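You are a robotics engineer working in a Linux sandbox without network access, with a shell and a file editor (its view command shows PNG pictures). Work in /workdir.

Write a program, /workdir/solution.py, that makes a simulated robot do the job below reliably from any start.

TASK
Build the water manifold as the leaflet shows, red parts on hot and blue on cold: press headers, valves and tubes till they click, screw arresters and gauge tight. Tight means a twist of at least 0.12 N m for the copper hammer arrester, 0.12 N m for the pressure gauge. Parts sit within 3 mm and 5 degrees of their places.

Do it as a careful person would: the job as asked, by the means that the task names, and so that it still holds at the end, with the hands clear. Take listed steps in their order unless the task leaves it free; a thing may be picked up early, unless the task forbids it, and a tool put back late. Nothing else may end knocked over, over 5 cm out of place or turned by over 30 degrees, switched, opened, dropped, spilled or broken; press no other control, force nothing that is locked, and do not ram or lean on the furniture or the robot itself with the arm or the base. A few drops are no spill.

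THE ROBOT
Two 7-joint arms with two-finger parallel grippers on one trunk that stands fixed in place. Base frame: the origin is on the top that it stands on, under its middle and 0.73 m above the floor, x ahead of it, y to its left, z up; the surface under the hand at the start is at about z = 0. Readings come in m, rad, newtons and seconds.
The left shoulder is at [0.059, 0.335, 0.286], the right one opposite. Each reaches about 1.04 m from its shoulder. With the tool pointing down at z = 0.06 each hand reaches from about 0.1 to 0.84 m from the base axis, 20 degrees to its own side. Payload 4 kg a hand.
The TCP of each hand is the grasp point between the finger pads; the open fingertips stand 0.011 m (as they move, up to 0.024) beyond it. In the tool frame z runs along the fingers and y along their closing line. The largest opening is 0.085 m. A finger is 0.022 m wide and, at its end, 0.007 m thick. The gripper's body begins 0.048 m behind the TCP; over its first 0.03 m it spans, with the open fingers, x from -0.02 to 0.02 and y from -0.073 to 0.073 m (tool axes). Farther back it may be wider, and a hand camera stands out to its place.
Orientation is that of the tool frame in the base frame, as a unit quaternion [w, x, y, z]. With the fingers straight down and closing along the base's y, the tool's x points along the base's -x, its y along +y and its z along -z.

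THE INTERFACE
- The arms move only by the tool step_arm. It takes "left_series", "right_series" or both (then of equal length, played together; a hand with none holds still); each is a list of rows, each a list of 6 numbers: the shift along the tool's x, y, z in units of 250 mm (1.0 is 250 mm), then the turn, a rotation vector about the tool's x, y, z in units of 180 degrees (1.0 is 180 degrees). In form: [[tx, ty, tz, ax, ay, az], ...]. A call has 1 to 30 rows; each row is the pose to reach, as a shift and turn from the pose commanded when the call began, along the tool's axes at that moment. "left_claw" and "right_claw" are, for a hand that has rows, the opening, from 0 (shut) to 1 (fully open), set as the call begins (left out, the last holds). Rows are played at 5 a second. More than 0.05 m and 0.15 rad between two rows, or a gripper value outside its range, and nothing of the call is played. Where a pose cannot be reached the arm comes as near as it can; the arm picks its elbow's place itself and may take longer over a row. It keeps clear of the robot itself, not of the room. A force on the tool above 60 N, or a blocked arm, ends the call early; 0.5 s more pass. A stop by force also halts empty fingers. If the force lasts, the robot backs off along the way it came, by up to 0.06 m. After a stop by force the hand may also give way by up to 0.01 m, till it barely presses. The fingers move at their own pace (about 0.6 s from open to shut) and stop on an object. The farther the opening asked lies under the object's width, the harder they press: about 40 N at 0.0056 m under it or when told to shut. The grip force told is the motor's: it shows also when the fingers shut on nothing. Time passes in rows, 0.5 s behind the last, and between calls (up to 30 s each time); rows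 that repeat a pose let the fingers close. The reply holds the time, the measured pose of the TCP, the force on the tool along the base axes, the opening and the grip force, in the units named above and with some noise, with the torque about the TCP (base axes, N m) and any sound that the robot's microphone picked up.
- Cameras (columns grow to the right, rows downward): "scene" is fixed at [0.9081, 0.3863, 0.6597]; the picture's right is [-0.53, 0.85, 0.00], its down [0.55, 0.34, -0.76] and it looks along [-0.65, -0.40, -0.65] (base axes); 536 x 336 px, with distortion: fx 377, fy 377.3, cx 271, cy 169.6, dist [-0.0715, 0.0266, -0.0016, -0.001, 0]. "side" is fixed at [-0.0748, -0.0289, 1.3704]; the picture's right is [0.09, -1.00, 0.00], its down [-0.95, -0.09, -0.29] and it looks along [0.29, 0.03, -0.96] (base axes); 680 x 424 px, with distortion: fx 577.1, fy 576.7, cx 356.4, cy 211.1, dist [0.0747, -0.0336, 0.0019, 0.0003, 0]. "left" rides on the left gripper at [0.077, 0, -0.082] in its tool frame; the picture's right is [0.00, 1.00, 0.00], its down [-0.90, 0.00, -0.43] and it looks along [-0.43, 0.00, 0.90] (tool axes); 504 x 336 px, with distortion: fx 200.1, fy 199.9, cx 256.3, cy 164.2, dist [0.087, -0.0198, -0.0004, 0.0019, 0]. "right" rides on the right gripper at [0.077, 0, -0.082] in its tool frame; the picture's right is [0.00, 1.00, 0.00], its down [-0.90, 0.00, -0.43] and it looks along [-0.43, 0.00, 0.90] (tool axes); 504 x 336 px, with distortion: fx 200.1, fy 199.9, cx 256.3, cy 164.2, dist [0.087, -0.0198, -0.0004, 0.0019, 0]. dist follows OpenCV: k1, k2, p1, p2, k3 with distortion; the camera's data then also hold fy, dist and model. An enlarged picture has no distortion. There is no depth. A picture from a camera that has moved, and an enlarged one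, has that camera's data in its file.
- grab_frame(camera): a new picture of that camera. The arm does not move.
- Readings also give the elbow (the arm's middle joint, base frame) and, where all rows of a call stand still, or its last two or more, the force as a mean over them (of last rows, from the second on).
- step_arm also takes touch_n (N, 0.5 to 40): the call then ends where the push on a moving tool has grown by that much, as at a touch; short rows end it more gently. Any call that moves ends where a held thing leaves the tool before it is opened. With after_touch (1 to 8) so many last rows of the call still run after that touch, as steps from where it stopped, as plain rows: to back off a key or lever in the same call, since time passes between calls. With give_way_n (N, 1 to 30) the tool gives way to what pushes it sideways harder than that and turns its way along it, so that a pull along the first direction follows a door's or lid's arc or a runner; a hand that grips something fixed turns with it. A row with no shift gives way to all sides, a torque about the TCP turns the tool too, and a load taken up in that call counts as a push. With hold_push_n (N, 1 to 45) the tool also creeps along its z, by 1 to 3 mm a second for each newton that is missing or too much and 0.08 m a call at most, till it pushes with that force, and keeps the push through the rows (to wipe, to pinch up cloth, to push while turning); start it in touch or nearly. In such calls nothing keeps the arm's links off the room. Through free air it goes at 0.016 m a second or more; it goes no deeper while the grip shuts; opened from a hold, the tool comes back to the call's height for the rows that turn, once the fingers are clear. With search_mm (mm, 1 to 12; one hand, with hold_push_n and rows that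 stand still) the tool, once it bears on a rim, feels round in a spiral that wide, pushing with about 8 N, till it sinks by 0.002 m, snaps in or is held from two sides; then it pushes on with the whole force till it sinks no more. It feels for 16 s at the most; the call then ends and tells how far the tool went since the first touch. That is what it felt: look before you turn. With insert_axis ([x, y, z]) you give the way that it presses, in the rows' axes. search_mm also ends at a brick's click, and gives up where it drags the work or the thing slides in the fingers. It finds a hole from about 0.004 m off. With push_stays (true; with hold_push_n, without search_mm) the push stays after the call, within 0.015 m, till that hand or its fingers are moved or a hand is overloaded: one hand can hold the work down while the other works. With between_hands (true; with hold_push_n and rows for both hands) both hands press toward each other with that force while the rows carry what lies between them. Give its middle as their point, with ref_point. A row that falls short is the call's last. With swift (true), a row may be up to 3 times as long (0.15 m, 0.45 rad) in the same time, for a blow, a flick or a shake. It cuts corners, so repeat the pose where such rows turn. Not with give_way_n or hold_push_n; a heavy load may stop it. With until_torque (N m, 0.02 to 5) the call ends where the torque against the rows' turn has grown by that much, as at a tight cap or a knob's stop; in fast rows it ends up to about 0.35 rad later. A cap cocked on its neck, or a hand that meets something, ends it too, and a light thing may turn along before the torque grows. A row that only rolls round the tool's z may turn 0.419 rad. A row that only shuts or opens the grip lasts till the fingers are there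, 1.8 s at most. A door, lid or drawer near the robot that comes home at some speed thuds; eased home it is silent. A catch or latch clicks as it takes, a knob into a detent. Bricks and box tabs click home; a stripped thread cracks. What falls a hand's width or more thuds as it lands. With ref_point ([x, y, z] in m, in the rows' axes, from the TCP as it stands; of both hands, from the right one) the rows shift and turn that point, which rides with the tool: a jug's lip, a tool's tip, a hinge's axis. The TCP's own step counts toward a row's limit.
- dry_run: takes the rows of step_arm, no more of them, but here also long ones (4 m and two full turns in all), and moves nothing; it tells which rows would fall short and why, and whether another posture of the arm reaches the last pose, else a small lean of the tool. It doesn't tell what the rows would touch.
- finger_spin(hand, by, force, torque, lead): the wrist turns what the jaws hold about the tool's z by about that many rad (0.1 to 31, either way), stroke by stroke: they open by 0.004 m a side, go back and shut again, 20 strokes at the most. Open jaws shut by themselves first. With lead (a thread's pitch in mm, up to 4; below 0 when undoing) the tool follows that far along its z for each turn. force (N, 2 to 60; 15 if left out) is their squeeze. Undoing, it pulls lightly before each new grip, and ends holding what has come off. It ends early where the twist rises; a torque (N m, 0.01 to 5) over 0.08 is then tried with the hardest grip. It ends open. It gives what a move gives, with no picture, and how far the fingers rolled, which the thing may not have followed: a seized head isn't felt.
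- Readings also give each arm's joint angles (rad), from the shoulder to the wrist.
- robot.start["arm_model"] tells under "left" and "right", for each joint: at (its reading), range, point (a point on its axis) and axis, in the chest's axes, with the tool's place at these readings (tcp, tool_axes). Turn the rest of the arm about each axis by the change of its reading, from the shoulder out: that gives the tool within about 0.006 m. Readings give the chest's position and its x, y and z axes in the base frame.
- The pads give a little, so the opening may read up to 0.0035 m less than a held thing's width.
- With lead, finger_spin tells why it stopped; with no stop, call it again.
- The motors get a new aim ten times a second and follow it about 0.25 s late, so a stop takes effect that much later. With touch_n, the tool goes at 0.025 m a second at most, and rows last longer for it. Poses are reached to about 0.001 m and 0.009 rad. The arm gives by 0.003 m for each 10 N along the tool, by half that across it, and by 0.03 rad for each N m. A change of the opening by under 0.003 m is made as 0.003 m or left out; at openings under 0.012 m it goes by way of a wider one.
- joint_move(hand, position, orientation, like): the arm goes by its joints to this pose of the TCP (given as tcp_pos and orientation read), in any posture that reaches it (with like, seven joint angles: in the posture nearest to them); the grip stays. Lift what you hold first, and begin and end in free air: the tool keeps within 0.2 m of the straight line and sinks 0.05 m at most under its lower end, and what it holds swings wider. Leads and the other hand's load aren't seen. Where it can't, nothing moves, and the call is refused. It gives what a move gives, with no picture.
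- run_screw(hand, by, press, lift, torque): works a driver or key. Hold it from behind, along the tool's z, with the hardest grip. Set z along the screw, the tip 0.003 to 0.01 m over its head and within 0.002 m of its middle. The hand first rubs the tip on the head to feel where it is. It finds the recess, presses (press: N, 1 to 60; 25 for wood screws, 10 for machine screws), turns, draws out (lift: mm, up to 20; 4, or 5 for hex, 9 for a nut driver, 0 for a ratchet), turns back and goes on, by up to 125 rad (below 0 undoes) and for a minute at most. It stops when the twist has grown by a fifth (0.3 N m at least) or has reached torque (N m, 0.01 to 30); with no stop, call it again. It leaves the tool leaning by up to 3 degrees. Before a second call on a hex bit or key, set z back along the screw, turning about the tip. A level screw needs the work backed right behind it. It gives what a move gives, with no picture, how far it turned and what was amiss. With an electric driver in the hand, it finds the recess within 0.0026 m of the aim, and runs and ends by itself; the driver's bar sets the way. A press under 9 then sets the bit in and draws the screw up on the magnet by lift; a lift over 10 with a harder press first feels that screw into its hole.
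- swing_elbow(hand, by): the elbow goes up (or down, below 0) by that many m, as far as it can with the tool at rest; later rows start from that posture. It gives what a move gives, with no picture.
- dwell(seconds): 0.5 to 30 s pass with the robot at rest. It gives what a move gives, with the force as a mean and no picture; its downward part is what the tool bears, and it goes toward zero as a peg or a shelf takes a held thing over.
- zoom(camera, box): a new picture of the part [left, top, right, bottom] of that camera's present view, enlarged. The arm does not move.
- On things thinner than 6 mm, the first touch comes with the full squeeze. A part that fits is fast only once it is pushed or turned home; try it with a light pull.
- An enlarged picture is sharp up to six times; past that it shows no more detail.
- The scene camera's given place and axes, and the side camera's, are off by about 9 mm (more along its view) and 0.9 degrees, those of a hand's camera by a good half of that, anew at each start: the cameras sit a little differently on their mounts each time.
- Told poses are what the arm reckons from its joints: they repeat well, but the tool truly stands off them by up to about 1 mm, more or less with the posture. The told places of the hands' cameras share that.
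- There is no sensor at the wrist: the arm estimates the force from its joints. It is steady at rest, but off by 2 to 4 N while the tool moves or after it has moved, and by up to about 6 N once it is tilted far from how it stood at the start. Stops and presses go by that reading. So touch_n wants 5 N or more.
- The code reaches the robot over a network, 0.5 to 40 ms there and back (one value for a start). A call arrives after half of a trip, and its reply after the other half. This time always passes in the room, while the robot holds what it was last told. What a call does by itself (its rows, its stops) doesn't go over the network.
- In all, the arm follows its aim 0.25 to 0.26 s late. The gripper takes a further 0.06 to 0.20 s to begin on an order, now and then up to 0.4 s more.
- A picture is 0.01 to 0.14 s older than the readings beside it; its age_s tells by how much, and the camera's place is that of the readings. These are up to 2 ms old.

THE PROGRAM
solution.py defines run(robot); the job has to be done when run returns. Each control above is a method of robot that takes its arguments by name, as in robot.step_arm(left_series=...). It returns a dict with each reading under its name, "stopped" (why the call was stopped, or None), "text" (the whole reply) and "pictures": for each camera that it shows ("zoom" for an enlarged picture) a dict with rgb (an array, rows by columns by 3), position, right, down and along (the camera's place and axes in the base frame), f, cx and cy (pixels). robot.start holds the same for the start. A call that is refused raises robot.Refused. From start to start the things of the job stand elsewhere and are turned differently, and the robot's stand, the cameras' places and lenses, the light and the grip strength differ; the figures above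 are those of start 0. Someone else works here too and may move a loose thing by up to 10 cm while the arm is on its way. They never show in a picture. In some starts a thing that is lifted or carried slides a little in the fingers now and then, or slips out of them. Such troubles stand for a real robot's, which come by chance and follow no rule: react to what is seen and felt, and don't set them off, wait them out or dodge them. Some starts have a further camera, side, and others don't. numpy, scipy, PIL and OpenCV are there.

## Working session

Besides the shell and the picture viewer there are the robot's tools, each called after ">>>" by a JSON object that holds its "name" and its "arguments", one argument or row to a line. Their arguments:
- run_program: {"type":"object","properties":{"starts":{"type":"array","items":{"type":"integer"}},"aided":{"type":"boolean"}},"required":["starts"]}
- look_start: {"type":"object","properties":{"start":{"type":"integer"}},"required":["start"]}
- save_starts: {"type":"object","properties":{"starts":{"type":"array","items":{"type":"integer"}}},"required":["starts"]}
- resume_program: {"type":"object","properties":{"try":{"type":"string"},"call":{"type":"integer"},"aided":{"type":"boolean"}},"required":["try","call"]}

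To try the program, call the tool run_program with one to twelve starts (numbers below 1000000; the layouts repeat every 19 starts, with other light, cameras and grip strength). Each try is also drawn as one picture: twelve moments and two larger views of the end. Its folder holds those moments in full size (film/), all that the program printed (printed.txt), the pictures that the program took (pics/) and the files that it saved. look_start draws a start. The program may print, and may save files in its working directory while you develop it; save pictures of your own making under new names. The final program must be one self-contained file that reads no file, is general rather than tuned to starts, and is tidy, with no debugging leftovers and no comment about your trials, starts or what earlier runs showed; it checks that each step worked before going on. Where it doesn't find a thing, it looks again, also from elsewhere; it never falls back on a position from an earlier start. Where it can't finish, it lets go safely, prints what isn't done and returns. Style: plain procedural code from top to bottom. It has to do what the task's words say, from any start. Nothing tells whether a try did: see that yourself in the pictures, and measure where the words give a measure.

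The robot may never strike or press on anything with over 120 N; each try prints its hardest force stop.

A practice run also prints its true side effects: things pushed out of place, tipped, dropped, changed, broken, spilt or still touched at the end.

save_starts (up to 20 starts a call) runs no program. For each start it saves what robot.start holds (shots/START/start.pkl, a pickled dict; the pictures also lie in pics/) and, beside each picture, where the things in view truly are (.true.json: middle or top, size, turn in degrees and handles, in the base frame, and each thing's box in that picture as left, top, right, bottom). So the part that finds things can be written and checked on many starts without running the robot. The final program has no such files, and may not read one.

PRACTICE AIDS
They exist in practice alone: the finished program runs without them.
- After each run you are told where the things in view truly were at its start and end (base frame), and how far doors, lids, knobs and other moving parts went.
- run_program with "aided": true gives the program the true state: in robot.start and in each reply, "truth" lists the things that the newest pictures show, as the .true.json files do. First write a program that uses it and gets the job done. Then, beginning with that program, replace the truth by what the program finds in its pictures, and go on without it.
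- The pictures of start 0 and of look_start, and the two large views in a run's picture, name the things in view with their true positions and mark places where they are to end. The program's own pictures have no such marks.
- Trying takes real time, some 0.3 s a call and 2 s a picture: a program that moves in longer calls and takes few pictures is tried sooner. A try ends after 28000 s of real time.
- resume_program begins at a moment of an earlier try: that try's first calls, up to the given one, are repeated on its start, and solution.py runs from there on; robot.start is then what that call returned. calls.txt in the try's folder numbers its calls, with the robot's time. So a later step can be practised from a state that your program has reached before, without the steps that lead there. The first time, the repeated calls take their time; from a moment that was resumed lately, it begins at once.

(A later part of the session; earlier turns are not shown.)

```bash
cd /workdir && cat src/f_find.py src/g_plan.py
```

```text
# ---------------------------------------------------------------- finding things

def resting(name, *turns):
    """A thing turned from upright and set down with its middle over the origin."""
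    pose = np.linalg.multi_dot([turn(t) for t in turns] + [np.eye(4), np.eye(4)])
    centre = apply(pose, SHAPES[name]["centre"][None] * [0, 0, 1])[0]
    return shift(-centre[0], -centre[1], -apply(pose, SHAPES[name]["corners"])[:, 2].min()) @ pose


def rests(name):
    """The ways in which a thing may rest, upright first."""
    lie = Y * 90 * DEG
    others = {"header": [[lie], [-lie]], "valve": [[X * -17 * DEG, lie, Z * 90 * DEG]], "arrester": [[lie]], "tube": [[lie]]}
    return [resting(name, *turns) for turns in [[]] + others.get(name.split()[-1], [])]


ROUND = ("gauge", "arrester", "tube")
# A point by which each thing is first spotted, and its colour (None: the thing's own red or blue).
MARKS = {"board": ((-43, 107, 25), "red"), "rack": ((0, 0, 80), None), "header": ((0, 0, 42), "copper"), "gauge": ((0, 0, 48), "white"),
         "valve": ((0, 0, 30), "brass"), "arrester": ((0, 0, 55), "copper"), "tube": ((0, 0, 45), None)}


def overlap(name, poses, things):
    points = np.r_[SHAPES[name]["points"][::4], [piece["centre"] for piece in SHAPES[name]["solids"]]]
    return clearance(place_balls(poses, np.c_[points, np.zeros(len(points))]), things) < -0.004


def marked_spots(name, height, pictures, spots, things):
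    """The places at this height over the spots where the pictures agree on the colour of a thing's mark."""
    cells = spots + height * Z
    strength = np.array([p["colours"][MARKS[name.split()[-1]][1] or name.split()[0]][pixel_index(p, cells)] for p in pictures])
    keep = np.flatnonzero((strength * [p["free"][pixel_index(p, cells)] for p in pictures]).max(0) > 0.5)
    keep = keep[clearance(np.c_[cells[keep], np.zeros(len(keep))][:, None], things) > 0.003]
    seen = np.array([in_sight(p, cells[keep], things) for p in pictures])
    agreed = (strength[:, keep] * seen).sum(0) / (seen.sum(0) + 0.3)
    return cells[keep[np.argsort(-agreed)[:min((agreed > 0.35).sum(), 1500)]]]


def search(name, pictures, spots, things):
    """The likeliest poses of a thing whose mark is over one of the spots, clear of the known things, the best first."""
    model, kind = SHAPES[name], name.split()[-1]
    mark = np.add(MARKS[kind][0], Y * PORTS[name.split()[0]][-2] if kind == "header" else 0) * MM
    poses = []
    for k, rest in enumerate(rests(name)):
        point = apply(rest, mark[None])[0]
        cells = marked_spots(name, point[2], pictures, spots, things)
        count = 1 if k == 0 and kind in ROUND else int(12 + 600 * model["radius"])
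        poses.append(np.tile(yaws(count) @ shift(*-point) @ rest, (len(cells), 1, 1)))
        poses[-1][:, :3, 3] += np.repeat(cells, count, axis=0)
    poses = np.concatenate(poses)
    for thin, count in ((15, 5000), (3, 2000)):
        scores = [likeness(name, poses[i:i + 20000], pictures, things, thin) for i in range(0, len(poses), 20000)]
        poses = poses[np.argsort(-np.concatenate(scores + [[]]))[:count]]
    poses = poses[~overlap(name, poses, things)]
    found = []
    while len(poses) and len(found) < 10:
        found.append(polish(name, poses[0], pictures, things))
        ends = apply(poses, model["centre"] + 0.6 * model["radius"] * (Z[None] if kind in ROUND else np.eye(3)))
        poses = poses[norm(ends - ends[0], axis=2).max(1) > 0.02]
    return sorted(found, key=lambda pair: -pair[0])


def polish(name, pose, pictures, things):
    for size in (0.003, 0.002, 0.001):
        frame = shift(*apply(pose, SHAPES[name]["centre"][None])[0])
        trials = np.array([twist(frame, [x * size, y * size, 0, 0, 0, a * size / SHAPES[name]["radius"]]) @ pose
                           for x, y, a in itertools.product((0, -1, 1), repeat=3)])
        scores = likeness(name, trials, pictures, things)
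        pose = trials[scores.argmax()]
    return scores.max(), pose


def detect(name, count, pictures, spots):
    """Up to so many new things of this name, each borne out by both its colours and its outline."""
    rated = []
    for score, pose in search(name, pictures, spots, others(None))[:count + 5]:
        if score > 0.4:
            item = thing(name, pose)
            rated.append((score * fit([item], pictures, reaches=(4, 2, 1))[0], item))
    found = []
    for rating, item in sorted(rated, key=lambda pair: -pair[0]):
        if len(found) < count and rating > 0.33 and not overlap(name, item["pose"][None], others(None) + found)[0]:
            found.append(item)
            log("found", name, rating, pp(item["pose"]))  #dev
    return found


def grid(low, high, spacing=0.005):
    return np.array([(x, y, 0.0) for x in np.arange(low[0], high[0], spacing) for y in np.arange(low[1], high[1], spacing)])


def table_spots(spacing=0.005):
    """Points on the bare table top round the board."""
    spots = apply(state["board"]["pose"], grid(*TABLE, spacing))
    fixed = [item for item in state["things"] if not item.get("loose")]
    return spots[clearance(np.c_[spots + 0.012 * Z, np.zeros(len(spots))][:, None], fixed) > 0]


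def view(hand, point, distance, used):
    """Look at a point from above, facing otherwise than in the used poses. Returns the pictures, none if it can't be done."""
    turns = np.concatenate([yaws(18) @ turn(Y * pitch * DEG) @ DOWN for pitch in (0, -15, -30)])
    eyes = turns @ state["mount"][hand]
    poses = turns.copy()
    poses[:, :3, 3] = point - distance * eyes[:, :3, :3] @ [0, -0.26, 0.966] - eyes[:, :3, 3]
    joints, cost = postures(hand, poses)
    cost = (cost + 0.3 * np.abs(joints - reading(hand, "joint angles")).max(-1)).min(1) + 8 * (1 + poses[:, 2, 2])
    cost += sum(np.maximum(poses[:, :3, 0] @ pose[:3, 0], 0) for pose in used)
    cost[clearance(place_balls(poses, gripper_balls(0.085)), others(None)) < 0.035] = np.inf
    if cost.min() > 8:
        return []
    try:
        park(other_hand(hand))
        travel(hand, poses[cost.argmin()])
    except Trouble:
        return []
    used.append(poses[cost.argmin()])
    return [take(hand, (0, 0, 290, 193)), take(hand, (214, 0, 504, 193))]


def find_board():
    """Look for the board from high up, keeping above all that may stand on the table."""
    unknown = dict(pose=np.eye(4), shape=shape(block((150, 900), (-900, 900), (0, 280))))
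    pictures = []
    for hand, y in (("left", 0.05), ("left", 0.4), ("left", 0.22), ("right", -0.2), ("left", 0.65), ("right", -0.5)):
        state["things"].append(unknown)
        pictures += view(hand, np.array([0.3, y, 0]), 0.5, [p["tool"] for p in pictures])
        state["things"].pop()
        for score, pose in search("board", pictures, grid((0.05, -0.7), (0.65, 0.9)), others(None))[:1] if pictures else ():
            board = thing("board", pose)
            log("board", score, pp(pose))  #dev
            if score > 0.7 and fit([board], pictures, reaches=(12, 8, 5, 3))[0] > 0.3:
                return board
    raise Trouble("the board was not found")


SURVEY_VIEWS = ((0.36, ((0, 0.05), (0.2, 0.28), (-0.18, 0.3), (-0.12, 0.1), (0.12, 0.1))),
                (0.3, ((0.26, 0.35), (0.17, 0.15), (0, 0.38), (-0.25, 0.38), (-0.22, 0.15))))


def look_round(distance, places):
    """Pictures of places round the board (x, y in its frame), each by the hand on that side, else by the other."""
    pictures, left_over = [], []
    for hand in HANDS:
        used = []
        for x, y in left_over + [(x, y * SIDE[hand]) for x, y in places]:
            more = view(hand, apply(state["board"]["pose"], np.array([[x, y, 0]]))[0], distance, used)
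            left_over = left_over + [(x, y)] * (not more and hand == "left")
            pictures += more
        pictures.append(take(hand, (60, 130, 444, 336)))
    return pictures


def survey():
    """Find all the things, and from the same pictures how the hand cameras sit on their mounts."""
    state["board"] = board = find_board()
    state["things"] += [board, thing("leaflet", board["pose"] @ LEAFLET_PLACE), thing("neighbours", board["pose"])]
    unknown = dict(pose=board["pose"], shape=shape(block((-300, 400), (-500, 400), (0, 105))))
    wanted = {"red rack": 1, "blue rack": 1, "arrester": 2, "blue header": 1, "red header": 1, "red valve": 3, "blue valve": 3, "gauge": 1}
    pictures, found = [], [board]
    for distance, places in SURVEY_VIEWS:
        state["things"].append(unknown)
        pictures += look_round(distance, places)
        state["things"].pop()
        fit(found, pictures, reaches=(12, 8, 5, 3, 2, 1.5), calibrate=True)
        for name in wanted:
            for item in detect(name, wanted[name], pictures, table_spots()):
                item["loose"] = item["kind"] != "rack"
                state["things"].append(item)
                found.append(item)
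                wanted[name] -= 1
        shares = fit(found, pictures, reaches=(2.5, 1.5, 1), calibrate=True)
        log("survey", np.round(shares, 2), pp(board["pose"]), [pp(state["mount"][h]) for h in HANDS], wanted)  #dev
        if not any(wanted.values()):
            break
    for rack in [item for item in found if item["kind"] == "rack"]:
        rack["shape"] = SHAPES["rack"]
        state["things"] += [dict(thing(rack["name"].replace("rack", "tube"), rack["pose"] @ shift(x * MM, 0, 0.006)), loose=True)
                            for x in RACK_SLOTS]


# ---------------------------------------------------------------- choosing a grasp

END_OVER_END = {"valve": shift(z=0.06) @ turn(X * np.pi), "tube": shift(z=0.09) @ turn(X * np.pi)}
SCREWED = ("gauge", "arrester")
# Grasps from above: the point between the pads (mm), the width, the headings of the tool (degrees), and a cost.
TOP_GRASPS = {
    "header": [((0, y, z), 30, (90, 270), abs(y) / 40 + (z - 24) / 8) for y in (0, -12, 12, -25, 25) for z in (24, 30)],
    "valve": [((0, 0, 44), 25.4, (0, 180), 0), ((6.25, 0, 32), 37.9, (90, 270), 0.5)],
    "arrester": [((0, 0, 85), 26.9, range(0, 360, 30), 0)],
    "gauge": [((0, 0, 38), 48, range(0, 360, 15), 0)],
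    "tube": [((0, 0, 75), 16, range(0, 360, 30), 0)],
}
# Grasps across a lying part: the point between the pads, the width, and a cost.
SIDE_GRASPS = {
    "valve": [((6.25, 0, z), 37.9, abs(z - 30) / 12) for z in (30, 20, 40)] + [((0, 0, z), 25.4, 3) for z in (-1, 61)],
    "arrester": [((0, 0, z), 26.9, abs(z - 58) / 25) for z in (58, 70, 45, 84, 30)] + [((0, 0, 5), 23, 4)],
    "tube": [((0, 0, z), 16, abs(z - 45) / 30) for z in (45, 60, 30, 78, 12)],
    "gauge": [((0, 0, 38), 48, 0)],
}
NO_PLAN = dict(cost=np.inf)


def upright(part):
    return part["pose"][2, 2] > 0.98


def upside_down(part):
    return part["pose"][2, 2] < -0.98


def pinch(frame, width, depth):
    """The tool pointing down the frame's z, with the frame's origin that deep between the fingers."""
    return frame @ DOWN @ shift(z=depth - fingertip(width))


def lying_frame(part):
    """Axes along a lying part, level across it, and upward."""
    axis = part["pose"][:3, 2]
    across = np.cross(Z, axis) / norm(np.cross(Z, axis))
    frame = np.eye(4)
    frame[:3, :3] = np.c_[axis, across, np.cross(axis, across)]
    return frame


def top_grasps(part, pose):
    return [(pinch(pose @ shift(*np.multiply(point, MM)) @ turn(Z * heading * DEG) @ turn(Y * lean * DEG), width * MM, 0.01),
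             width * MM, cost + abs(lean) / 5)
            for point, width, headings, cost in TOP_GRASPS[part["kind"]] for heading in headings for lean in (0, -8, 8, -16, 16)]


def grasps(part):
    """Ways to take a part as it rests: the tool's pose, the width and a cost."""
    kind, pose, ways = part["kind"], part["pose"], []
    if upright(part):
        return top_grasps(part, pose)
    if upside_down(part):
        point, width, _ = SIDE_GRASPS[kind][0]
        ways = [(pinch(pose @ shift(*np.multiply(point, MM)) @ DOWN @ turn(Z * heading * DEG) @ turn(Y * lean * DEG), width * MM, 0.006),
                 width * MM, 0) for heading in range(90, 450, 180 if kind == "valve" else 30) for lean in (-55, -40, 40, 55)]
        return ways + (top_grasps(part, pose @ END_OVER_END[kind]) if kind in END_OVER_END else [])
    frame, floor = lying_frame(part), corners(part)[:, 2].min()
    places = SIDE_GRASPS.get(kind) or [((0, y, 43), 15.8, abs(y) / 30) for y in PORTS[part["name"].split()[0]][-3:-1]]
    for (place, width, cost), tilt, roll in itertools.product(places, range(-60, 61, 10), (0, -12, 12, -22, 22)):
        point, axes = apply(pose, np.array([place]) * MM)[0], frame @ turn(X * roll * DEG) @ turn(Y * tilt * DEG)
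        depth = min((point[2] - floor - 0.0022 - np.abs(axes[2, :2]) @ [0.011, width * MM / 2 + 0.011]) / axes[2, 2], 0.01)
        askew = abs(axes[:3, 1] @ pose[:3, 1]) > 0.35 and place[0] or kind == "header" and (tilt <= 0 or roll)
        if depth > (0.0012 if roll else -0.003) and not askew:
            ways += [(pinch(shift(*point) @ axes @ turn(Z * heading), width * MM, depth), width * MM, cost + abs(roll) / 8) for heading in (0, np.pi)]
    if kind == "valve":
        ways += [(pinch(shift(*pose[:3, 3] + 0.03 * pose[:3, 2]) @ frame @ turn(X * roll * DEG) @ turn(Z * heading * DEG), 0.06, 0.005), 0.06, 1)
                 for heading in (90, 270) for roll in (0, -15, 15, -30, 30)]
    return ways


def pose_costs(hand, poses, width, things):
    """For each tool pose: what it costs to come down to it, the posture there, and how wide the fingers may open."""
    costs, joints, openings = np.full(len(poses), np.inf), np.zeros((len(poses), 7)), np.zeros(len(poses))
    shut = clearance(place_balls(poses, gripper_balls(width)), things)
    some = np.flatnonzero(shut > 0.0012)
    if len(some):
        options, cost = postures(hand, np.r_[poses[some], shift(z=0.05) @ poses[some]])
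        cost = (cost[:len(some)] + cost[len(some):]) / 2
        reached = np.isfinite(cost).any(1)
        some, options, cost = some[reached], options[:len(some)][reached], cost[reached]
    if len(some):
        best = np.argsort(cost, axis=1)[:, :4]
        options, cost = np.take_along_axis(options, best[..., None], 1), np.take_along_axis(cost, best, 1)
        cost[clearance(forward(hand, options)[1][..., [0, 1, 4, 5, 6], :], things) < 0.005] = np.inf
        gaps = np.minimum(shut[some], [clearance(place_balls(poses[some], gripper_balls(width + extra)), things) for extra in (0.014, 0.007)])
        gaps = np.minimum(gaps, clearance(place_balls(shift(z=0.04) @ poses[some], gripper_balls(width + 0.007)), things))
        tight = np.where(gaps > 0.0012, np.maximum(0.006 - gaps, 0) ** 2 / 0.002 ** 2, np.inf) + [[0], [1.2]]
        costs[some], joints[some] = cost.min(1) + tight.min(0), options[np.arange(len(some)), cost.argmin(1)]
        openings[some] = width + np.where(tight.argmin(0), 0.007, 0.014)
    return costs, joints, openings


def by_width(ways):
    for width in sorted({way[1] for way in ways}):
        yield width, [np.array(column) for column in zip(*[way for way in ways if way[1] == width])]


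def ease(part, things):
    """The cost of the easiest grasp of a part among these things."""
    return min((costs + pose_costs(hand, poses, width, things)[0]).min() for width, (poses, _, costs) in by_width(grasps(part)) for hand in HANDS)


def plan(part, goals, goal_costs, steepest):
    """The best hand, grasp and goal for moving a part, with the tool no further than so steep from upright at the goal."""
    things, best = others(part), NO_PLAN
    goals, goal_costs = goals[np.isfinite(goal_costs)], goal_costs[np.isfinite(goal_costs)]
    ways = [(pose, width, cost, inv(part["pose"]) @ pose) for pose, width, cost in grasps(part)]
    ways = [way for way in ways if len(goals) and (goals[0] @ way[3])[2, 2] < -np.cos(steepest)]
    for hand, (width, (poses, _, costs, holds)) in itertools.product(HANDS, by_width(ways)):
        pick_costs, pick_joints, openings = pose_costs(hand, poses, width, things)
        costs = costs + pick_costs + (2 + poses[:, 2, 2] + (goals[0] @ holds)[:, 2, 2]) ** 2 + 0.7 * (hand != state.get("hand", hand))
        costs += [4 * sum(hand == h and np.abs(hold - old).max() < 0.02 for h, old in part.get("tried", [])) for hold in holds]
        for k in np.argsort(costs)[:12]:
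            if costs[k] + goal_costs.min() < best["cost"]:
                place_costs, joints, releases = pose_costs(hand, goals @ holds[k], width, things)
                total = costs[k] + goal_costs + place_costs + 0.2 * np.abs(joints - pick_joints[k]).max(1)
                if total.min() < best["cost"]:
                    best = dict(cost=total.min(), hand=hand, hold=holds[k], grasp=poses[k], width=width, opening=openings[k],
                                goal=goals[total.argmin()], release=releases[total.argmin()], aim="table")
    return best


def plan_mounting(part, target):
    goals = target @ yaws(12 if part["kind"] in ROUND else 1)
    return dict(plan(part, goals, np.zeros(len(goals)), (3 if part["kind"] in SCREWED else 20) * DEG), aim="place")


def free_places(part, rest, target):
    """Poses on free spots of the table that a hand can also reach the part's place on the board from, and their costs."""
    things, spots = others(part), table_spots(0.03)
    ring = np.concatenate([yaws(12)[:, :3, 0] * radius for radius in (0.015, 0.035, 0.06)]) + 0.012 * Z
    spots = spots[clearance(np.concatenate([spots[:, None] + ring, np.zeros((len(spots), len(ring), 1))], 2), things) > 0.004]
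    spots = spots[(np.abs(apply(inv(state["board"]["pose"]), spots)[:, :2] - TABLE.mean(0)) < np.ptp(TABLE, axis=0) / 2 - 0.08).all(1)]
    costs = []
    for hand in HANDS:
        down = postures(hand, np.array([shift(*spot + 0.08 * Z) @ DOWN @ turn(Z * np.pi) for spot in spots]))[1].min(1)
        leaning = [pinch(target @ shift(z=0.06) @ turn(Z * a * DEG) @ turn(Y * 10 * DEG), 0.03, 0) for a in range(0, 360, 45)]
        costs.append(down + postures(hand, np.array(leaning))[1].min())
    room = clearance(np.c_[spots + 0.16 * Z, np.full(len(spots), 0.15)][:, None], things)
    costs = np.min(costs, axis=0) + 2 * norm(spots - target[:3, 3], axis=1) + norm(spots - middle(part), axis=1) - 20 * np.minimum(room, 0)
    poses, pose_cost = [np.zeros((0, 4, 4))], []
    while len(poses) < 8 and np.isfinite(costs).any():
        spot = spots[costs.argmin()]
        poses.append(shift(*spot) @ yaws(18) @ rest)
        pose_cost += [costs.min()] * 18
        costs = np.where(norm(spots - spot, axis=1) < 0.085, np.inf, costs)
    poses = np.concatenate(poses)
    return poses, np.where(room_at(part, shift(z=0.01) @ poses) > 0.012, pose_cost, np.inf)


def room_at(part, poses):
    points = part["shape"]["points"]
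    return clearance(place_balls(poses, np.c_[points, np.zeros(len(points))]), others(part))


def plan_standing(part, target):
    return plan(part, *free_places(part, np.eye(4), target), 72 * DEG)


def as_it_rests(part):
    return shift(*-middle(part)[:2], -corners(part)[:, 2].min()) @ part["pose"]


def plan_lying(part, target, rest):
    """Lay a part where a hand that leans toward its top can take it to stand it up."""
    goals, costs = free_places(part, rest, target)
    holds = [(cost, inv(rest) @ pose, width) for pose, width, cost in grasps(dict(part, pose=rest))]
    holds = sorted([way for way in holds if -0.8 < way[1][2, 2] < -0.45], key=lambda way: way[0])[:6]
    later = [pose_costs(hand, goals @ hold, width, others(part))[0] for hand in HANDS for _, hold, width in holds]
    return plan(part, goals, costs + np.min(later, axis=0), 60 * DEG) if later else NO_PLAN


def plan_shifting(part, target):
    return plan_lying(part, target, as_it_rests(part))


def plan_laying(part, target):
    rest = rests(part["name"])[1]
    options = [rest] + [rest @ flip for kind, flip in END_OVER_END.items() if kind == part["kind"]]
    return min([plan_lying(part, target, rest) for rest in options], key=lambda option: option["cost"])


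def plan_fetching(part, target):
    return plan(part, *free_places(part, as_it_rests(part), target), 20 * DEG)


def plan_pushing(part, _):
    """Push a lying part along or across its length with the shut fingers, to where there is room to take it."""
    things, best = others(part), NO_PLAN
    leans = np.array([turn(X * a * DEG) @ turn(Y * b * DEG) @ turn(Z * c * DEG) @ DOWN
                      for a in (0, -20, 20, -35, 35) for b in (0, -20, 20, -35, 35) for c in range(0, 360, 90)])
    fingers = apply(leans, gripper_balls(0)[:FINGER_POINTS, :3])
    for frame, distance in itertools.product(lying_frame(part) @ turn(Y * np.arcsin(part["pose"][2, 2])) @ yaws(4), (0.018, 0.035, 0.06, 0.1)):
        way = frame[:3, 0] * distance
        if room_at(part, np.array([shift(*way * k / 4) @ part["pose"] for k in range(1, 5)])).min() < -0.002 or not on_table(middle(part) + way):
            continue
        rear = (corners(part) - middle(part)) @ frame[:3, 0]
        for height, hand in itertools.product((0.004, 0.0175), HANDS):
            lowest = fingers[..., 2].min(1)
            front = np.where(fingers[..., 2] < lowest[:, None] + 0.025 - height, fingers[..., 0], -1).max(1)
            starts = shift(*middle(part)[:2]) @ frame @ leans
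            starts[:, :3, 3] += np.outer(rear.min() - 0.004 - front, frame[:3, 0]) + np.outer(height - lowest, Z)
            tips = apply(starts, np.array([[0, 0, fingertip(0)]]))[:, 0]
            starts[:, :3, 3] -= np.outer((tips - middle(part)) @ frame[:3, 1], frame[:3, 1])
            costs = 6 * (1 + starts[:, 2, 2]) + 20 * distance + 100 * height + pose_costs(hand, starts, 0, things + [part])[0]
            for k in (0.5, 1):
                costs += pose_costs(hand, shift(*k * way) @ starts, 0, things)[0] / 4
            if costs.min() < best["cost"]:
                later = ease(dict(part, pose=shift(*way) @ part["pose"]), things)
                if costs.min() + later < best["cost"]:
                    best = dict(cost=costs.min() + later, hand=hand, grasp=starts[costs.argmin()], way=way + 0.004 * frame[:3, 0],
                                goal=shift(*way) @ part["pose"], aim="push")
    return best


def on_table(point):
    return (np.abs(apply(inv(state["board"]["pose"]), point[None])[0, :2] - TABLE.mean(0)) < np.ptp(TABLE, axis=0) / 2 - 0.05).all()


def plan_move(part, target):
    """The next move for a part: onto its place, else upright onto a free spot, else to where it can be stood up."""
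    if upright(part):
        planners = (plan_mounting, 0), (plan_standing, 7)
    elif upside_down(part):
        planners = (plan_laying, 0), (plan_fetching, 7)
    else:
        planners = (plan_standing, 0), (plan_shifting, 5), (plan_pushing, 8)
    best = NO_PLAN
    for planner, extra in planners:
        if best["cost"] > extra + 4:
            option = planner(part, target)
            best = min(best, dict(option, cost=option["cost"] + extra), key=lambda choice: choice["cost"])
    return best
```

```bash
cd /workdir && cat src/h_job.py src/dev.py sub.py show.py errs.py
```

```text
# ---------------------------------------------------------------- handling the parts

# Heights (m) of a part's foot over its place: where it meets the rim of what takes it, and where it bears before going home.
RIM = {"header": 0.0163, "gauge": 0.01, "arrester": 0.01, "valve": 0.017, "tube": 0.017}
BEARS = {"header": 0.0015, "gauge": 0.006, "arrester": 0.006, "valve": 0.0012, "tube": 0.0012}


def lower(hand, pose, beyond=0.0):
    """Go down gently to a pose, or a little beyond, till something is touched. Returns how high above the pose the tool ended."""
    height = np.inf
    while True:
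        stopped = move(hand, shift(z=-beyond) @ pose, touch_n=8)["stopped"]
        before, height = height, tool(hand)[2, 3] - pose[2, 3]
        if not stopped or height < 0.002 or height > before - 0.0015:
            return height


def headroom(pose, width, part):
    """How far a hand at this pose has to rise to have its fingers well above the part."""
    return corners(part)[:, 2].max() + 0.02 - apply(pose, gripper_balls(width)[:FINGER_POINTS, :3])[:, 2].min()


def lift_clear(hand, part):
    for _ in range(2):
        height = headroom(tool(hand), float(reading(hand, "gripper_width")), part)
        if height > 0.004:
            rise(hand, height, stride=0.012)


def measure(hand, part):
    """Correct a resting part's pose from a close picture. Returns whether it was there."""
    picture, before = take_of(hand, corners(part)), part["pose"]
    share = fit([part], [picture], reaches=(6, 4, 2.5, 1.5, 1))[0]
    score = likeness(part["name"], part["pose"][None], [picture], others(part))[0]
    log("measure", part["name"], share, score, pp(inv(before) @ part["pose"]), error(part))  #dev
    if share < 0.45 or score < 0.3:
        part["pose"] = before
    return part["pose"] is not before


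def find_again(part):
    """Look for a part that isn't where it was: round its last place first, then all over the table."""
    part["lost"] = True
    point, pictures, spots = middle(part) * [1, 1, 0], [], table_spots()
    for hand in sorted(HANDS, key=lambda hand: hand != state.get("hand")):
        used = []
        while len(pictures) < 4 and (more := view(hand, point, 0.3, used)):
            pictures += more
    found = pictures and detect(part["name"], 1, pictures, spots[norm(spots - point, axis=1) < 0.2])
    for distance, places in SURVEY_VIEWS:
        if not found:
            pictures += look_round(distance, places)
            found = detect(part["name"], 1, pictures, spots)
    if not found:
        raise Trouble(f"a {part['name']} was not found again")
    part.update(pose=found[0]["pose"], lost=False)


def approach(hand, part, move_):
    """Bring the fingers over the part, look, and lower them. Returns the grasp, or None if the move has to be planned anew."""
    planned, width = part["pose"], move_.get("width", 0)
    park(other_hand(hand))
    open_to(hand, move_.get("opening", 0))
    lift = shift(z=headroom(move_["grasp"], width + 0.014, part))
    travel(hand, lift @ move_["grasp"], then=move_["grasp"])
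    if not measure(hand, part):
        part["lost"] = True
        return None
    if part["kind"] in ROUND and abs(planned[2, 2]) > 0.98:
        part["pose"] = shift(*(part["pose"] - planned)[:3, 3]) @ planned
    grasp = part["pose"] @ inv(planned) @ move_["grasp"]
    if norm(rotvec(inv(grasp) @ move_["grasp"])) > 0.3 or not np.isfinite(pose_costs(hand, grasp[None], width, others(part))[0][0]):
        return None
    move(hand, lift @ grasp)
    if lower(hand, grasp) > 0.003:
        raise Trouble(f"the fingers met something beside a {part['name']}")
    return grasp


def grip(hand, part, grasp, move_):
    """Shut the fingers on the part and lift it."""
    width = open_to(hand, 0)
    log("grip", part["name"], width * 1000, error(part))  #dev
    if abs(width - move_["width"]) > 0.004:
        open_to(hand, max(width + 0.007, move_["opening"]))
        raise Trouble(f"the grip on a {part['name']} failed")
    off = (inv(grasp) @ tool(hand))[:3, 3]
    part.update(hold=move_["hold"] @ shift(off[0], 0, off[2]), width=width)
    rise(hand, 0.035, stride=0.012)
    check_grip(hand, part)


def holds(hand, part):
    return "hold" in part and reading(hand, "gripper_width") > part["width"] - 0.006


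def check_grip(hand, part):
    part["pose"] = tool(hand) @ inv(part["hold"])
    if not holds(hand, part):
        raise Trouble(f"a {part['name']} slipped out of the fingers")


def check_hold(hand, part, picture):
    """See whether the part still sits in the fingers as it was taken, has slid down in them or has turned."""
    expected, views = tool(hand) @ inv(part["hold"]), []
    for slide, sideways, tilt, doubt in ((0.01, 0.01, 0.01, 0), (6, 0.01, 0.01, 0.1), (5, 3, 6, 0.25)):
        part["pose"] = expected
        share = fit([part], [picture], np.r_[np.array([sideways, sideways, slide]) * MM, np.full(3, tilt * DEG)], reaches=(7, 4, 2.5, 1.5, 1))[0]
        views.append((share - doubt, part["pose"]))
    part["pose"] = max(views, key=lambda view_: view_[0])[1]
    part["hold"] = inv(part["pose"]) @ tool(hand)
    log("hold", np.round([v[0] for v in views], 2), pp(inv(expected) @ part["pose"]), error(part))  #dev


def let_go(hand, part, opening):
    """Open the fingers and lift them clear of the part."""
    part["pose"] = tool(hand) @ inv(part.pop("hold"))
    open_to(hand, opening)
    lift_clear(hand, part)


def set_down(hand, part, goal, opening):
    travel(hand, shift(z=0.03) @ goal @ part["hold"], part, then=goal @ part["hold"])
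    check_grip(hand, part)
    check_hold(hand, part, take_of(hand, corners(part)))
    move(hand, shift(z=0.02) @ goal @ part["hold"])
    height = lower(hand, goal @ part["hold"], beyond=0.008)
    log("set down", part["name"], height * 1000, error(dict(part, pose=goal)))  #dev
    check_grip(hand, part)
    if height > 0.008:
        state["things"].append(thing("unknown", shift(*goal[:2, 3])))
        rise(hand, 0.03)
        raise Trouble(f"the spot for a {part['name']} was not free")
    let_go(hand, part, opening)
    part["pose"] = goal


def put_away(hand, part):
    """Set a held part down on a free spot in whatever way its hold allows."""
    poses = rests(part["name"]) + [flip for kind, flip in END_OVER_END.items() if kind == part["kind"]]
    rest = min(poses, key=lambda pose: (pose @ part["hold"])[2, 2] - 0.3 * pose[2, 2])
    goals, costs = free_places(part, rest, part["pose"])
    place_costs, _, openings = pose_costs(hand, goals @ part["hold"], part["width"], others(part))
    if not np.isfinite(costs + place_costs).any():
        raise Trouble(f"there is no free spot for a {part['name']}")
    best = (costs + place_costs).argmin()
    set_down(hand, part, goals[best], openings[best])


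def push_aside(hand, part, grasp, move_):
    move(hand, shift(*move_["way"]) @ grasp, stride=0.005, touch_n=15)
    move(hand, shift(*-0.004 * move_["way"] / norm(move_["way"])) @ aim(hand))
    lift_clear(hand, part)
    part["pose"] = move_["goal"]
    part["lost"] = not measure(hand, part)


def height_over(hand, part, goal):
    return (tool(hand) @ inv(part["hold"]))[2, 3] - goal[2, 3]


def press(hand, force, **options):
    """Push straight down with that force, then ease off."""
    step(hand, np.eye(4), rests=6, hold_push_n=force, insert_axis=(-tool(hand)[2, :3]).tolist(), **options)
    log("pressed", force, state["readings"].get("heard"), pp(tool(hand)), reading(hand, "contact_force"))  #dev
    rise(hand, max(reading(hand, "contact_force")[2] - 4, 0) / 2500)


def insert(hand, part, goal, seat):
    """Bring the held part over its seat, line it up by sight and lower it in. Returns its goal as seen from there."""
    kind = part["kind"]
    for _ in range(3):
        travel(hand, shift(z=RIM[kind] + 0.022) @ goal @ part["hold"], part, then=goal @ part["hold"])
        check_grip(hand, part)
        picture = take_of(hand, np.r_[corners(part), goal[:3, 3] + 0.04 * np.r_[np.eye(3), -np.eye(3)]])
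        check_hold(hand, part, picture)
        known = seat["pose"]
        share = fit([seat], [picture], np.array([1.5, 1.5, 0.02, 0.3, 0.3, 2]) * MM, reaches=(3, 2, 1.2, 1))[0]
        log("seat", seat["name"], share, pp(inv(known) @ seat["pose"]), error(seat))  #dev
        if share < 0.3:
            seat["pose"] = known
        goal = seat["pose"] @ inv(known) @ goal
        move(hand, shift(z=RIM[kind] + 0.007) @ goal @ part["hold"])
        lower(hand, shift(z=BEARS[kind]) @ goal @ part["hold"], beyond=0.008)
        log("touch", part["name"], pp(inv(goal) @ tool(hand) @ inv(part["hold"])))  #dev
        if height_over(hand, part, goal) > BEARS[kind] + 0.0025:
            press(hand, 12, search_mm=4)
            log("searched", pp(inv(goal) @ tool(hand) @ inv(part["hold"])))  #dev
        check_grip(hand, part)
        if height_over(hand, part, goal) < BEARS[kind] + 0.0025:
            return goal
        rise(hand, 0.025, stride=0.01)
    raise Trouble(f"a {part['name']} would not go onto its seat")


def screw_tight(hand, part):
    """Turn the part till the twist is well over what is asked. Returns whether it came to that."""
    for _ in range(4):
        state["aim"].pop(hand, None)
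        reply = call("finger_spin", hand=hand, by=25, force=15, torque=0.2, lead=2)
        log("spin", reply["stopped"], reply.get("fingers rolled"), pp(tool(hand)))  #dev
        if reply["stopped"]:
            break
    return "torque asked" in str(reply["stopped"])


def press_with_fingertips(hand, part):
    """Press a part home from above with the shut fingers."""
    top = part["shape"]["corners"][:, 2].max() - 0.021 * (part["name"] == "red header")
    poses = np.array([pinch(part["pose"] @ shift(z=top) @ heading @ turn(Y * lean * DEG), 0, 0) for heading in yaws(12) for lean in (0, 8, 16)])
    costs = pose_costs(hand, poses, 0, others(part))[0] + 30 * (1 + poses[:, 2, 2]) - poses[:, :3, 0] @ tool(hand)[:3, 0]
    pose, clicks = poses[costs.argmin()], state["clicks"]
    open_to(hand, 0)
    travel(hand, shift(z=0.02) @ pose, then=pose)
    height = lower(hand, pose, beyond=0.005)
    log("fingertips", height * 1000)  #dev
    for force in (38, 45):
        if state["clicks"] == clicks and abs(height) < 0.005:
            press(hand, force)
    lift_clear(hand, part)


def fasten(hand, part, move_, seat):
    """Put the held part on its seat and press or screw it home."""
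    clicks = state["clicks"]
    goal = insert(hand, part, move_["goal"], seat)
    if part["kind"] in SCREWED:
        part["loose"] = not screw_tight(hand, part)
    elif state["clicks"] == clicks:
        press(hand, 30)
    let_go(hand, part, move_["release"])
    part["pose"] = goal
    if part["kind"] not in SCREWED:
        if state["clicks"] == clicks:
            press_with_fingertips(hand, part)
        part["loose"] = state["clicks"] == clicks
    if part["loose"] and part["kind"] in END_OVER_END:
        part["pose"] = goal @ END_OVER_END[part["kind"]]
    log("fastened", part["name"], not part["loose"], error(part))  #dev


def carry_out(part, move_, seat):
    """Make one planned move with a part. If it goes wrong, leave the hand empty and clear."""
    log("move", part["name"], move_["aim"], move_["hand"], move_["cost"], pp(move_["grasp"]), "->", pp(move_["goal"]))  #dev
    hand = state["hand"] = move_["hand"]
    hold = inv(part["pose"]) @ move_["grasp"]
    try:
        grasp = approach(hand, part, move_)
        if grasp is None:
            return
        if move_["aim"] == "push":
            return push_aside(hand, part, grasp, move_)
        grip(hand, part, grasp, move_)
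        if move_["aim"] == "table":
            set_down(hand, part, move_["goal"], move_["release"])
        else:
            fasten(hand, part, move_, seat)
    except Trouble as trouble:
        print("Trying again:", trouble)
        log("TROUBLE", trouble)  #dev
        part.setdefault("tried", []).append((hand, hold))
        if holds(hand, part):
            put_away(hand, part)
        elif "hold" in part:
            part.update(pose=tool(hand) @ inv(part.pop("hold")), lost=True)
        else:
            lift_clear(hand, part)


def mount(name, seat, place):
    """Mount one part of this name at a place given in its seat's frame. Returns the part."""
    for _ in range(16):
        snap()  #dev
        for part in state["things"]:
            if part.get("lost"):
                find_again(part)
        target = seat["pose"] @ place
        parts = [item for item in state["things"] if item.get("loose") and item["name"] == name]
        for part in sorted(parts, key=lambda item: norm(middle(item) - target[:3, 3]) - abs(item["pose"][2, 2])):
            move_ = plan_move(part, target)
            if np.isfinite(move_["cost"]):
                break
        else:
            raise Trouble(f"no {name} can be taken")
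        carry_out(part, move_, seat)
        if not part["loose"]:
            return part
    raise Trouble(f"a {name} could not be mounted")


def make_room(steps):
    """Fetch out the parts that the growing manifold would shut in."""
    planned = {"board": state["board"]}
    for label, name, seat, place in steps:
        planned[label] = thing(name, planned[seat]["pose"] @ place)
    fixed = [item for item in state["things"] if not item.get("loose") or item["kind"] == "tube"]
    for part in [item for item in state["things"] if item.get("loose") and item["kind"] in ("valve", "arrester")] * 3:
        ahead = list(itertools.takewhile(lambda item: item["kind"] != "tube", planned.values()))
        target = [item for item in ahead if item["name"] == part["name"]][-1]
        if not upright(part) and ease(part, fixed + ahead[:[item is target for item in ahead].index(True)]) > 8:
            move_ = plan_move(part, target["pose"])
            if np.isfinite(move_["cost"]):
                carry_out(part, move_, None)
            if part.get("lost"):
                find_again(part)


# ---------------------------------------------------------------- the job

def leaflet_steps():
    """In order: what each step is called, its part, what that sits on, and its place there (valve handles to the front)."""
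    def on_port(label, name, colour, index):
        return label, name, f"{colour} header", shift(0, PORTS[colour][index] * MM, 0.034) @ turn(Z * np.pi)

    rows = [(colour, k) for colour in ("blue", "red") for k in (1, 2, 3)]
    return ([(f"{colour} header", f"{colour} header", "board", shift(ROW_X[colour] * MM, 0, 0.018)) for colour in ("blue", "red")]
            + [on_port("gauge", "gauge", "blue", 0), on_port("cold arrester", "arrester", "blue", 1), on_port("hot arrester", "arrester", "red", 0)]
            + [on_port(f"{colour} valve {k}", f"{colour} valve", colour, k - 4) for colour, k in rows]
            + [(f"{colour} tube {k}", f"{colour} tube", f"{colour} valve {k}", shift(z=0.043)) for colour, k in rows])


def build():
    done = state["done"]
    if not done:
        survey()
        make_room(leaflet_steps())
    done["board"] = state["board"]
    for label, name, seat, place in leaflet_steps():
        if label not in done:
            done[label] = mount(name, done[seat], place)
    for hand in HANDS:
        park(hand)


def run(robot):
    state.update(robot=robot, readings=dict(robot.start), aim={}, clicks=0, done={}, things=[thing("stand", np.eye(4))], mount={})
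    restore()  #dev
    for hand in HANDS:
        if hand in state["mount"]: continue  #dev
        lens = robot.start["pictures"][hand]
        eye = shift(*lens["position"])
        eye[:3, :3] = Rotation.from_matrix(np.c_[lens["right"], lens["down"], lens["along"]]).as_matrix()
        state["mount"][hand] = inv(tool(hand)) @ eye
    try:
        build()
    except Trouble as trouble:
        print("Not done:", trouble)
    finally:  #dev
        dump()  #dev


import pickle, time, warnings
warnings.filterwarnings('ignore', 'Gimbal')
np.set_printoptions(precision=3, suppress=True, linewidth=200)
LOG = []
PICS = []
def log(*a):
    LOG.append('%4d ' % len(TRACE) + '%6.1f ' % state.get('readings', {}).get('clock', 0) + ' '.join(('%.3f' % x if isinstance(x, (float, np.floating)) else str(x)) for x in a))
def pp(T):
    return '(%.1f %.1f %.1f | %.1f %.1f %.1f)' % (*T[:3, 3] * 1000, *Rotation.from_matrix(T[:3, :3]).as_euler('ZYX', degrees=True))
def keep(hand, shot):
    PICS.append(dict(hand=hand, tool=tool(hand), f=shot['f'], cx=shot['cx'], cy=shot['cy'], width=float(reading(hand, 'gripper_width')), tag='', mount=state['mount'][hand].copy(), clock=state['readings']['clock'],
                     known=[(t['name'], t['pose'].copy(), t.get('hold')) for t in state['things'] if 'name' in t and not t.get('lost')], rgb=shot['rgb']))
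TRACE = []
def trace(control, a, r):
    h = a.get('hand') or a.get('camera') or ('left' if 'left_series' in a else 'right')
    if control == 'zoom':
        TRACE.append('%4d zoom pic %d' % (len(TRACE) + 1, len(PICS))); return
    opts = {k: (round(v, 3) if isinstance(v, float) else v) for k, v in a.items() if not isinstance(v, list) and k != 'hand'}
    extra = [l for l in r['text'].split('\n') if not l.startswith(('left_', 'right_', 'chest', 'clock', 'left joints', 'right joints', 'stops so far', 'stopped', 'truth'))]
    TRACE.append('%4d %6.1f %s %s %s %s F%s w%.1f %s %s' % (len(TRACE) + 1, r['clock'], control[:6], h[0], opts or '', pp(tool(h)), r[h + '_contact_force'], r[h + '_gripper_width'] * 1000, (r['stopped'] or '')[:110], ' '.join(extra)[:250]))
def dump():
    open('log.txt', 'w').write('\n'.join(LOG) + '\n')
    open('trace.txt', 'w').write('\n'.join(TRACE) + '\n')
    pickle.dump(PICS, open('pics.pkl', 'wb'))
    pickle.dump(SNAPS, open('snaps.pkl', 'wb'))
SNAPS = []
TRUTH = {}
def error(item):
    """nearest true thing of that kind in the newest truth"""
    T = [t for t in state['readings'].get('truth') or [] if item['kind'] in t['name']]
    if not T: return ''
    c = corners(item); m = (apply(item['pose'], item['shape']['centre'][None]))[0]
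    t = min(T, key=lambda t: norm(np.array(t['centre']) - m))
    return 'E[%.1f %.1f %.1f y%.0f t%.0f z%s]' % (*(m - t['centre']) * 1000, t['yaw'], t['tilt'], [round(v * 1000) for v in t['foot_top_z']])
RESUME = None
def snap(extra=None):
    for t in state['things']:
        if 'name' in t and t['shape'] is SHAPES['rack']: t['name'] = 'rack'
    slim = [{k: v for k, v in t.items() if k != 'shape'} for t in state['things']]
    idx = {id(t): i for i, t in enumerate(state['things'])}
    SNAPS.append(pickle.dumps(dict(call=len(TRACE), things=slim, done={k: idx[id(v)] for k, v in state['done'].items()}, mount=state['mount'], aim=state['aim'], hand=state.get('hand'), extra=extra,
        readings={k: v for k, v in state['readings'].items() if k.startswith(('left_', 'right_', 'clock'))})))
def unsnap(S):
    state['things'] = [dict(t, shape=SHAPES[t['name']]) for t in S['things']]
    state['done'] = {k: state['things'][i] for k, i in S['done'].items()}; state['board'] = state['things'][1]
    state.update(mount=S['mount'], aim=S['aim'])
    if S['hand']: state['hand'] = S['hand']
def restore():
    if RESUME:
        S = pickle.loads(RESUME); unsnap(S); TRACE.extend([''] * S['call'])
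        state['robot'].start['pictures'].update(S['lens'])
def sub(f,a,b,n=1):
    f='/workdir/src/'+f; s=open(f).read(); assert a in s,(f,a); open(f,'w').write(s.replace(a,b) if n==0 else s.replace(a,b,n))
def between(f,a,b,new):
    f='/workdir/src/'+f; s=open(f).read(); i=s.index(a); j=s.index(b,i+1) if b else len(s); open(f,'w').write(s[:i]+new+s[j:])
"""show.py run call[r|c] .. : pictures taken at those calls with overlays of believed poses"""
exec(open('/workdir/vis.py').read())
def picmap(run): return {int(l.split()[0]):int(l.split()[-1]) for l in open(f'runs/{run}/trace.txt') if 'zoom pic' in l}
def known(l): return [dict(thing(n,T if h is None else l['tool']@inv(h)),**({} if h is None else dict(hold=h))) for n,T,h in l['known']]
def getpic(run,c,cache={}):
    if run not in cache: cache.clear(); cache[run]=pickle.load(open(f'runs/{run}/pics.pkl','rb')),picmap(run)
    L,M=cache[run]; l=L[M[max(k for k in M if k<=c)]]; state['mount']={h:l['mount'] for h in HANDS}; state['things']=known(l)
    return prepare(l['hand'],l['tool'],l['width'],l)
if __name__=='__main__':
  ims=[]
  for a in sys.argv[1:]:
    if '_' in a: run=a; continue
    p=getpic(run,int(a.rstrip('rc')))
    ims.append(draw(p,[] if a[-1] in 'rc' else [t for t in state['things'] if t['name'] not in('stand','leaflet','neighbours')],a[-1]=='c'))
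  tile(ims,'tmp/o.png',2 if len(ims)<5 else 3,1.0 if len(ims)<5 else 0.85)
"""errs.py run.. : close-up errors in tool axes, per hand"""
import sys,re,numpy as np
for run in sys.argv[1:]:
    T={}
    for l in open(f'runs/{run}/trace.txt'):
        m=re.match(r' *(\d+) +[\d.]+ \w+ ([lr]) .*?\(([-\d. ]+)\| ([-\d. ]+)\)',l)
        if m: T[int(m[1])]=(m[2],[float(x) for x in m[4].split()])
    out={'l':[],'r':[]}
    for l in open(f'runs/{run}/log.txt'):
        if ' survey ' in l: print(run,l[l.index(']')+1:l.index('{')])
        m=re.match(r' *(\d+) +[\d.]+ (measure|seat) (.*?) 0\..*E\[([-\d.]+) ([-\d.]+)',l)
        if m:
            h,e=T[max(k for k in T if k<=int(m[1]))]; a=np.radians(e[0]); x,y=float(m[4]),float(m[5])
            out[h].append('%s%s(%.1f,%.1f)'%(m[2][0],m[3].split()[-1][0],x*np.cos(a)+y*np.sin(a),x*np.sin(a)-y*np.cos(a)))
    for h in out: print('  ',h,' '.join(out[h][:40:2]))
```

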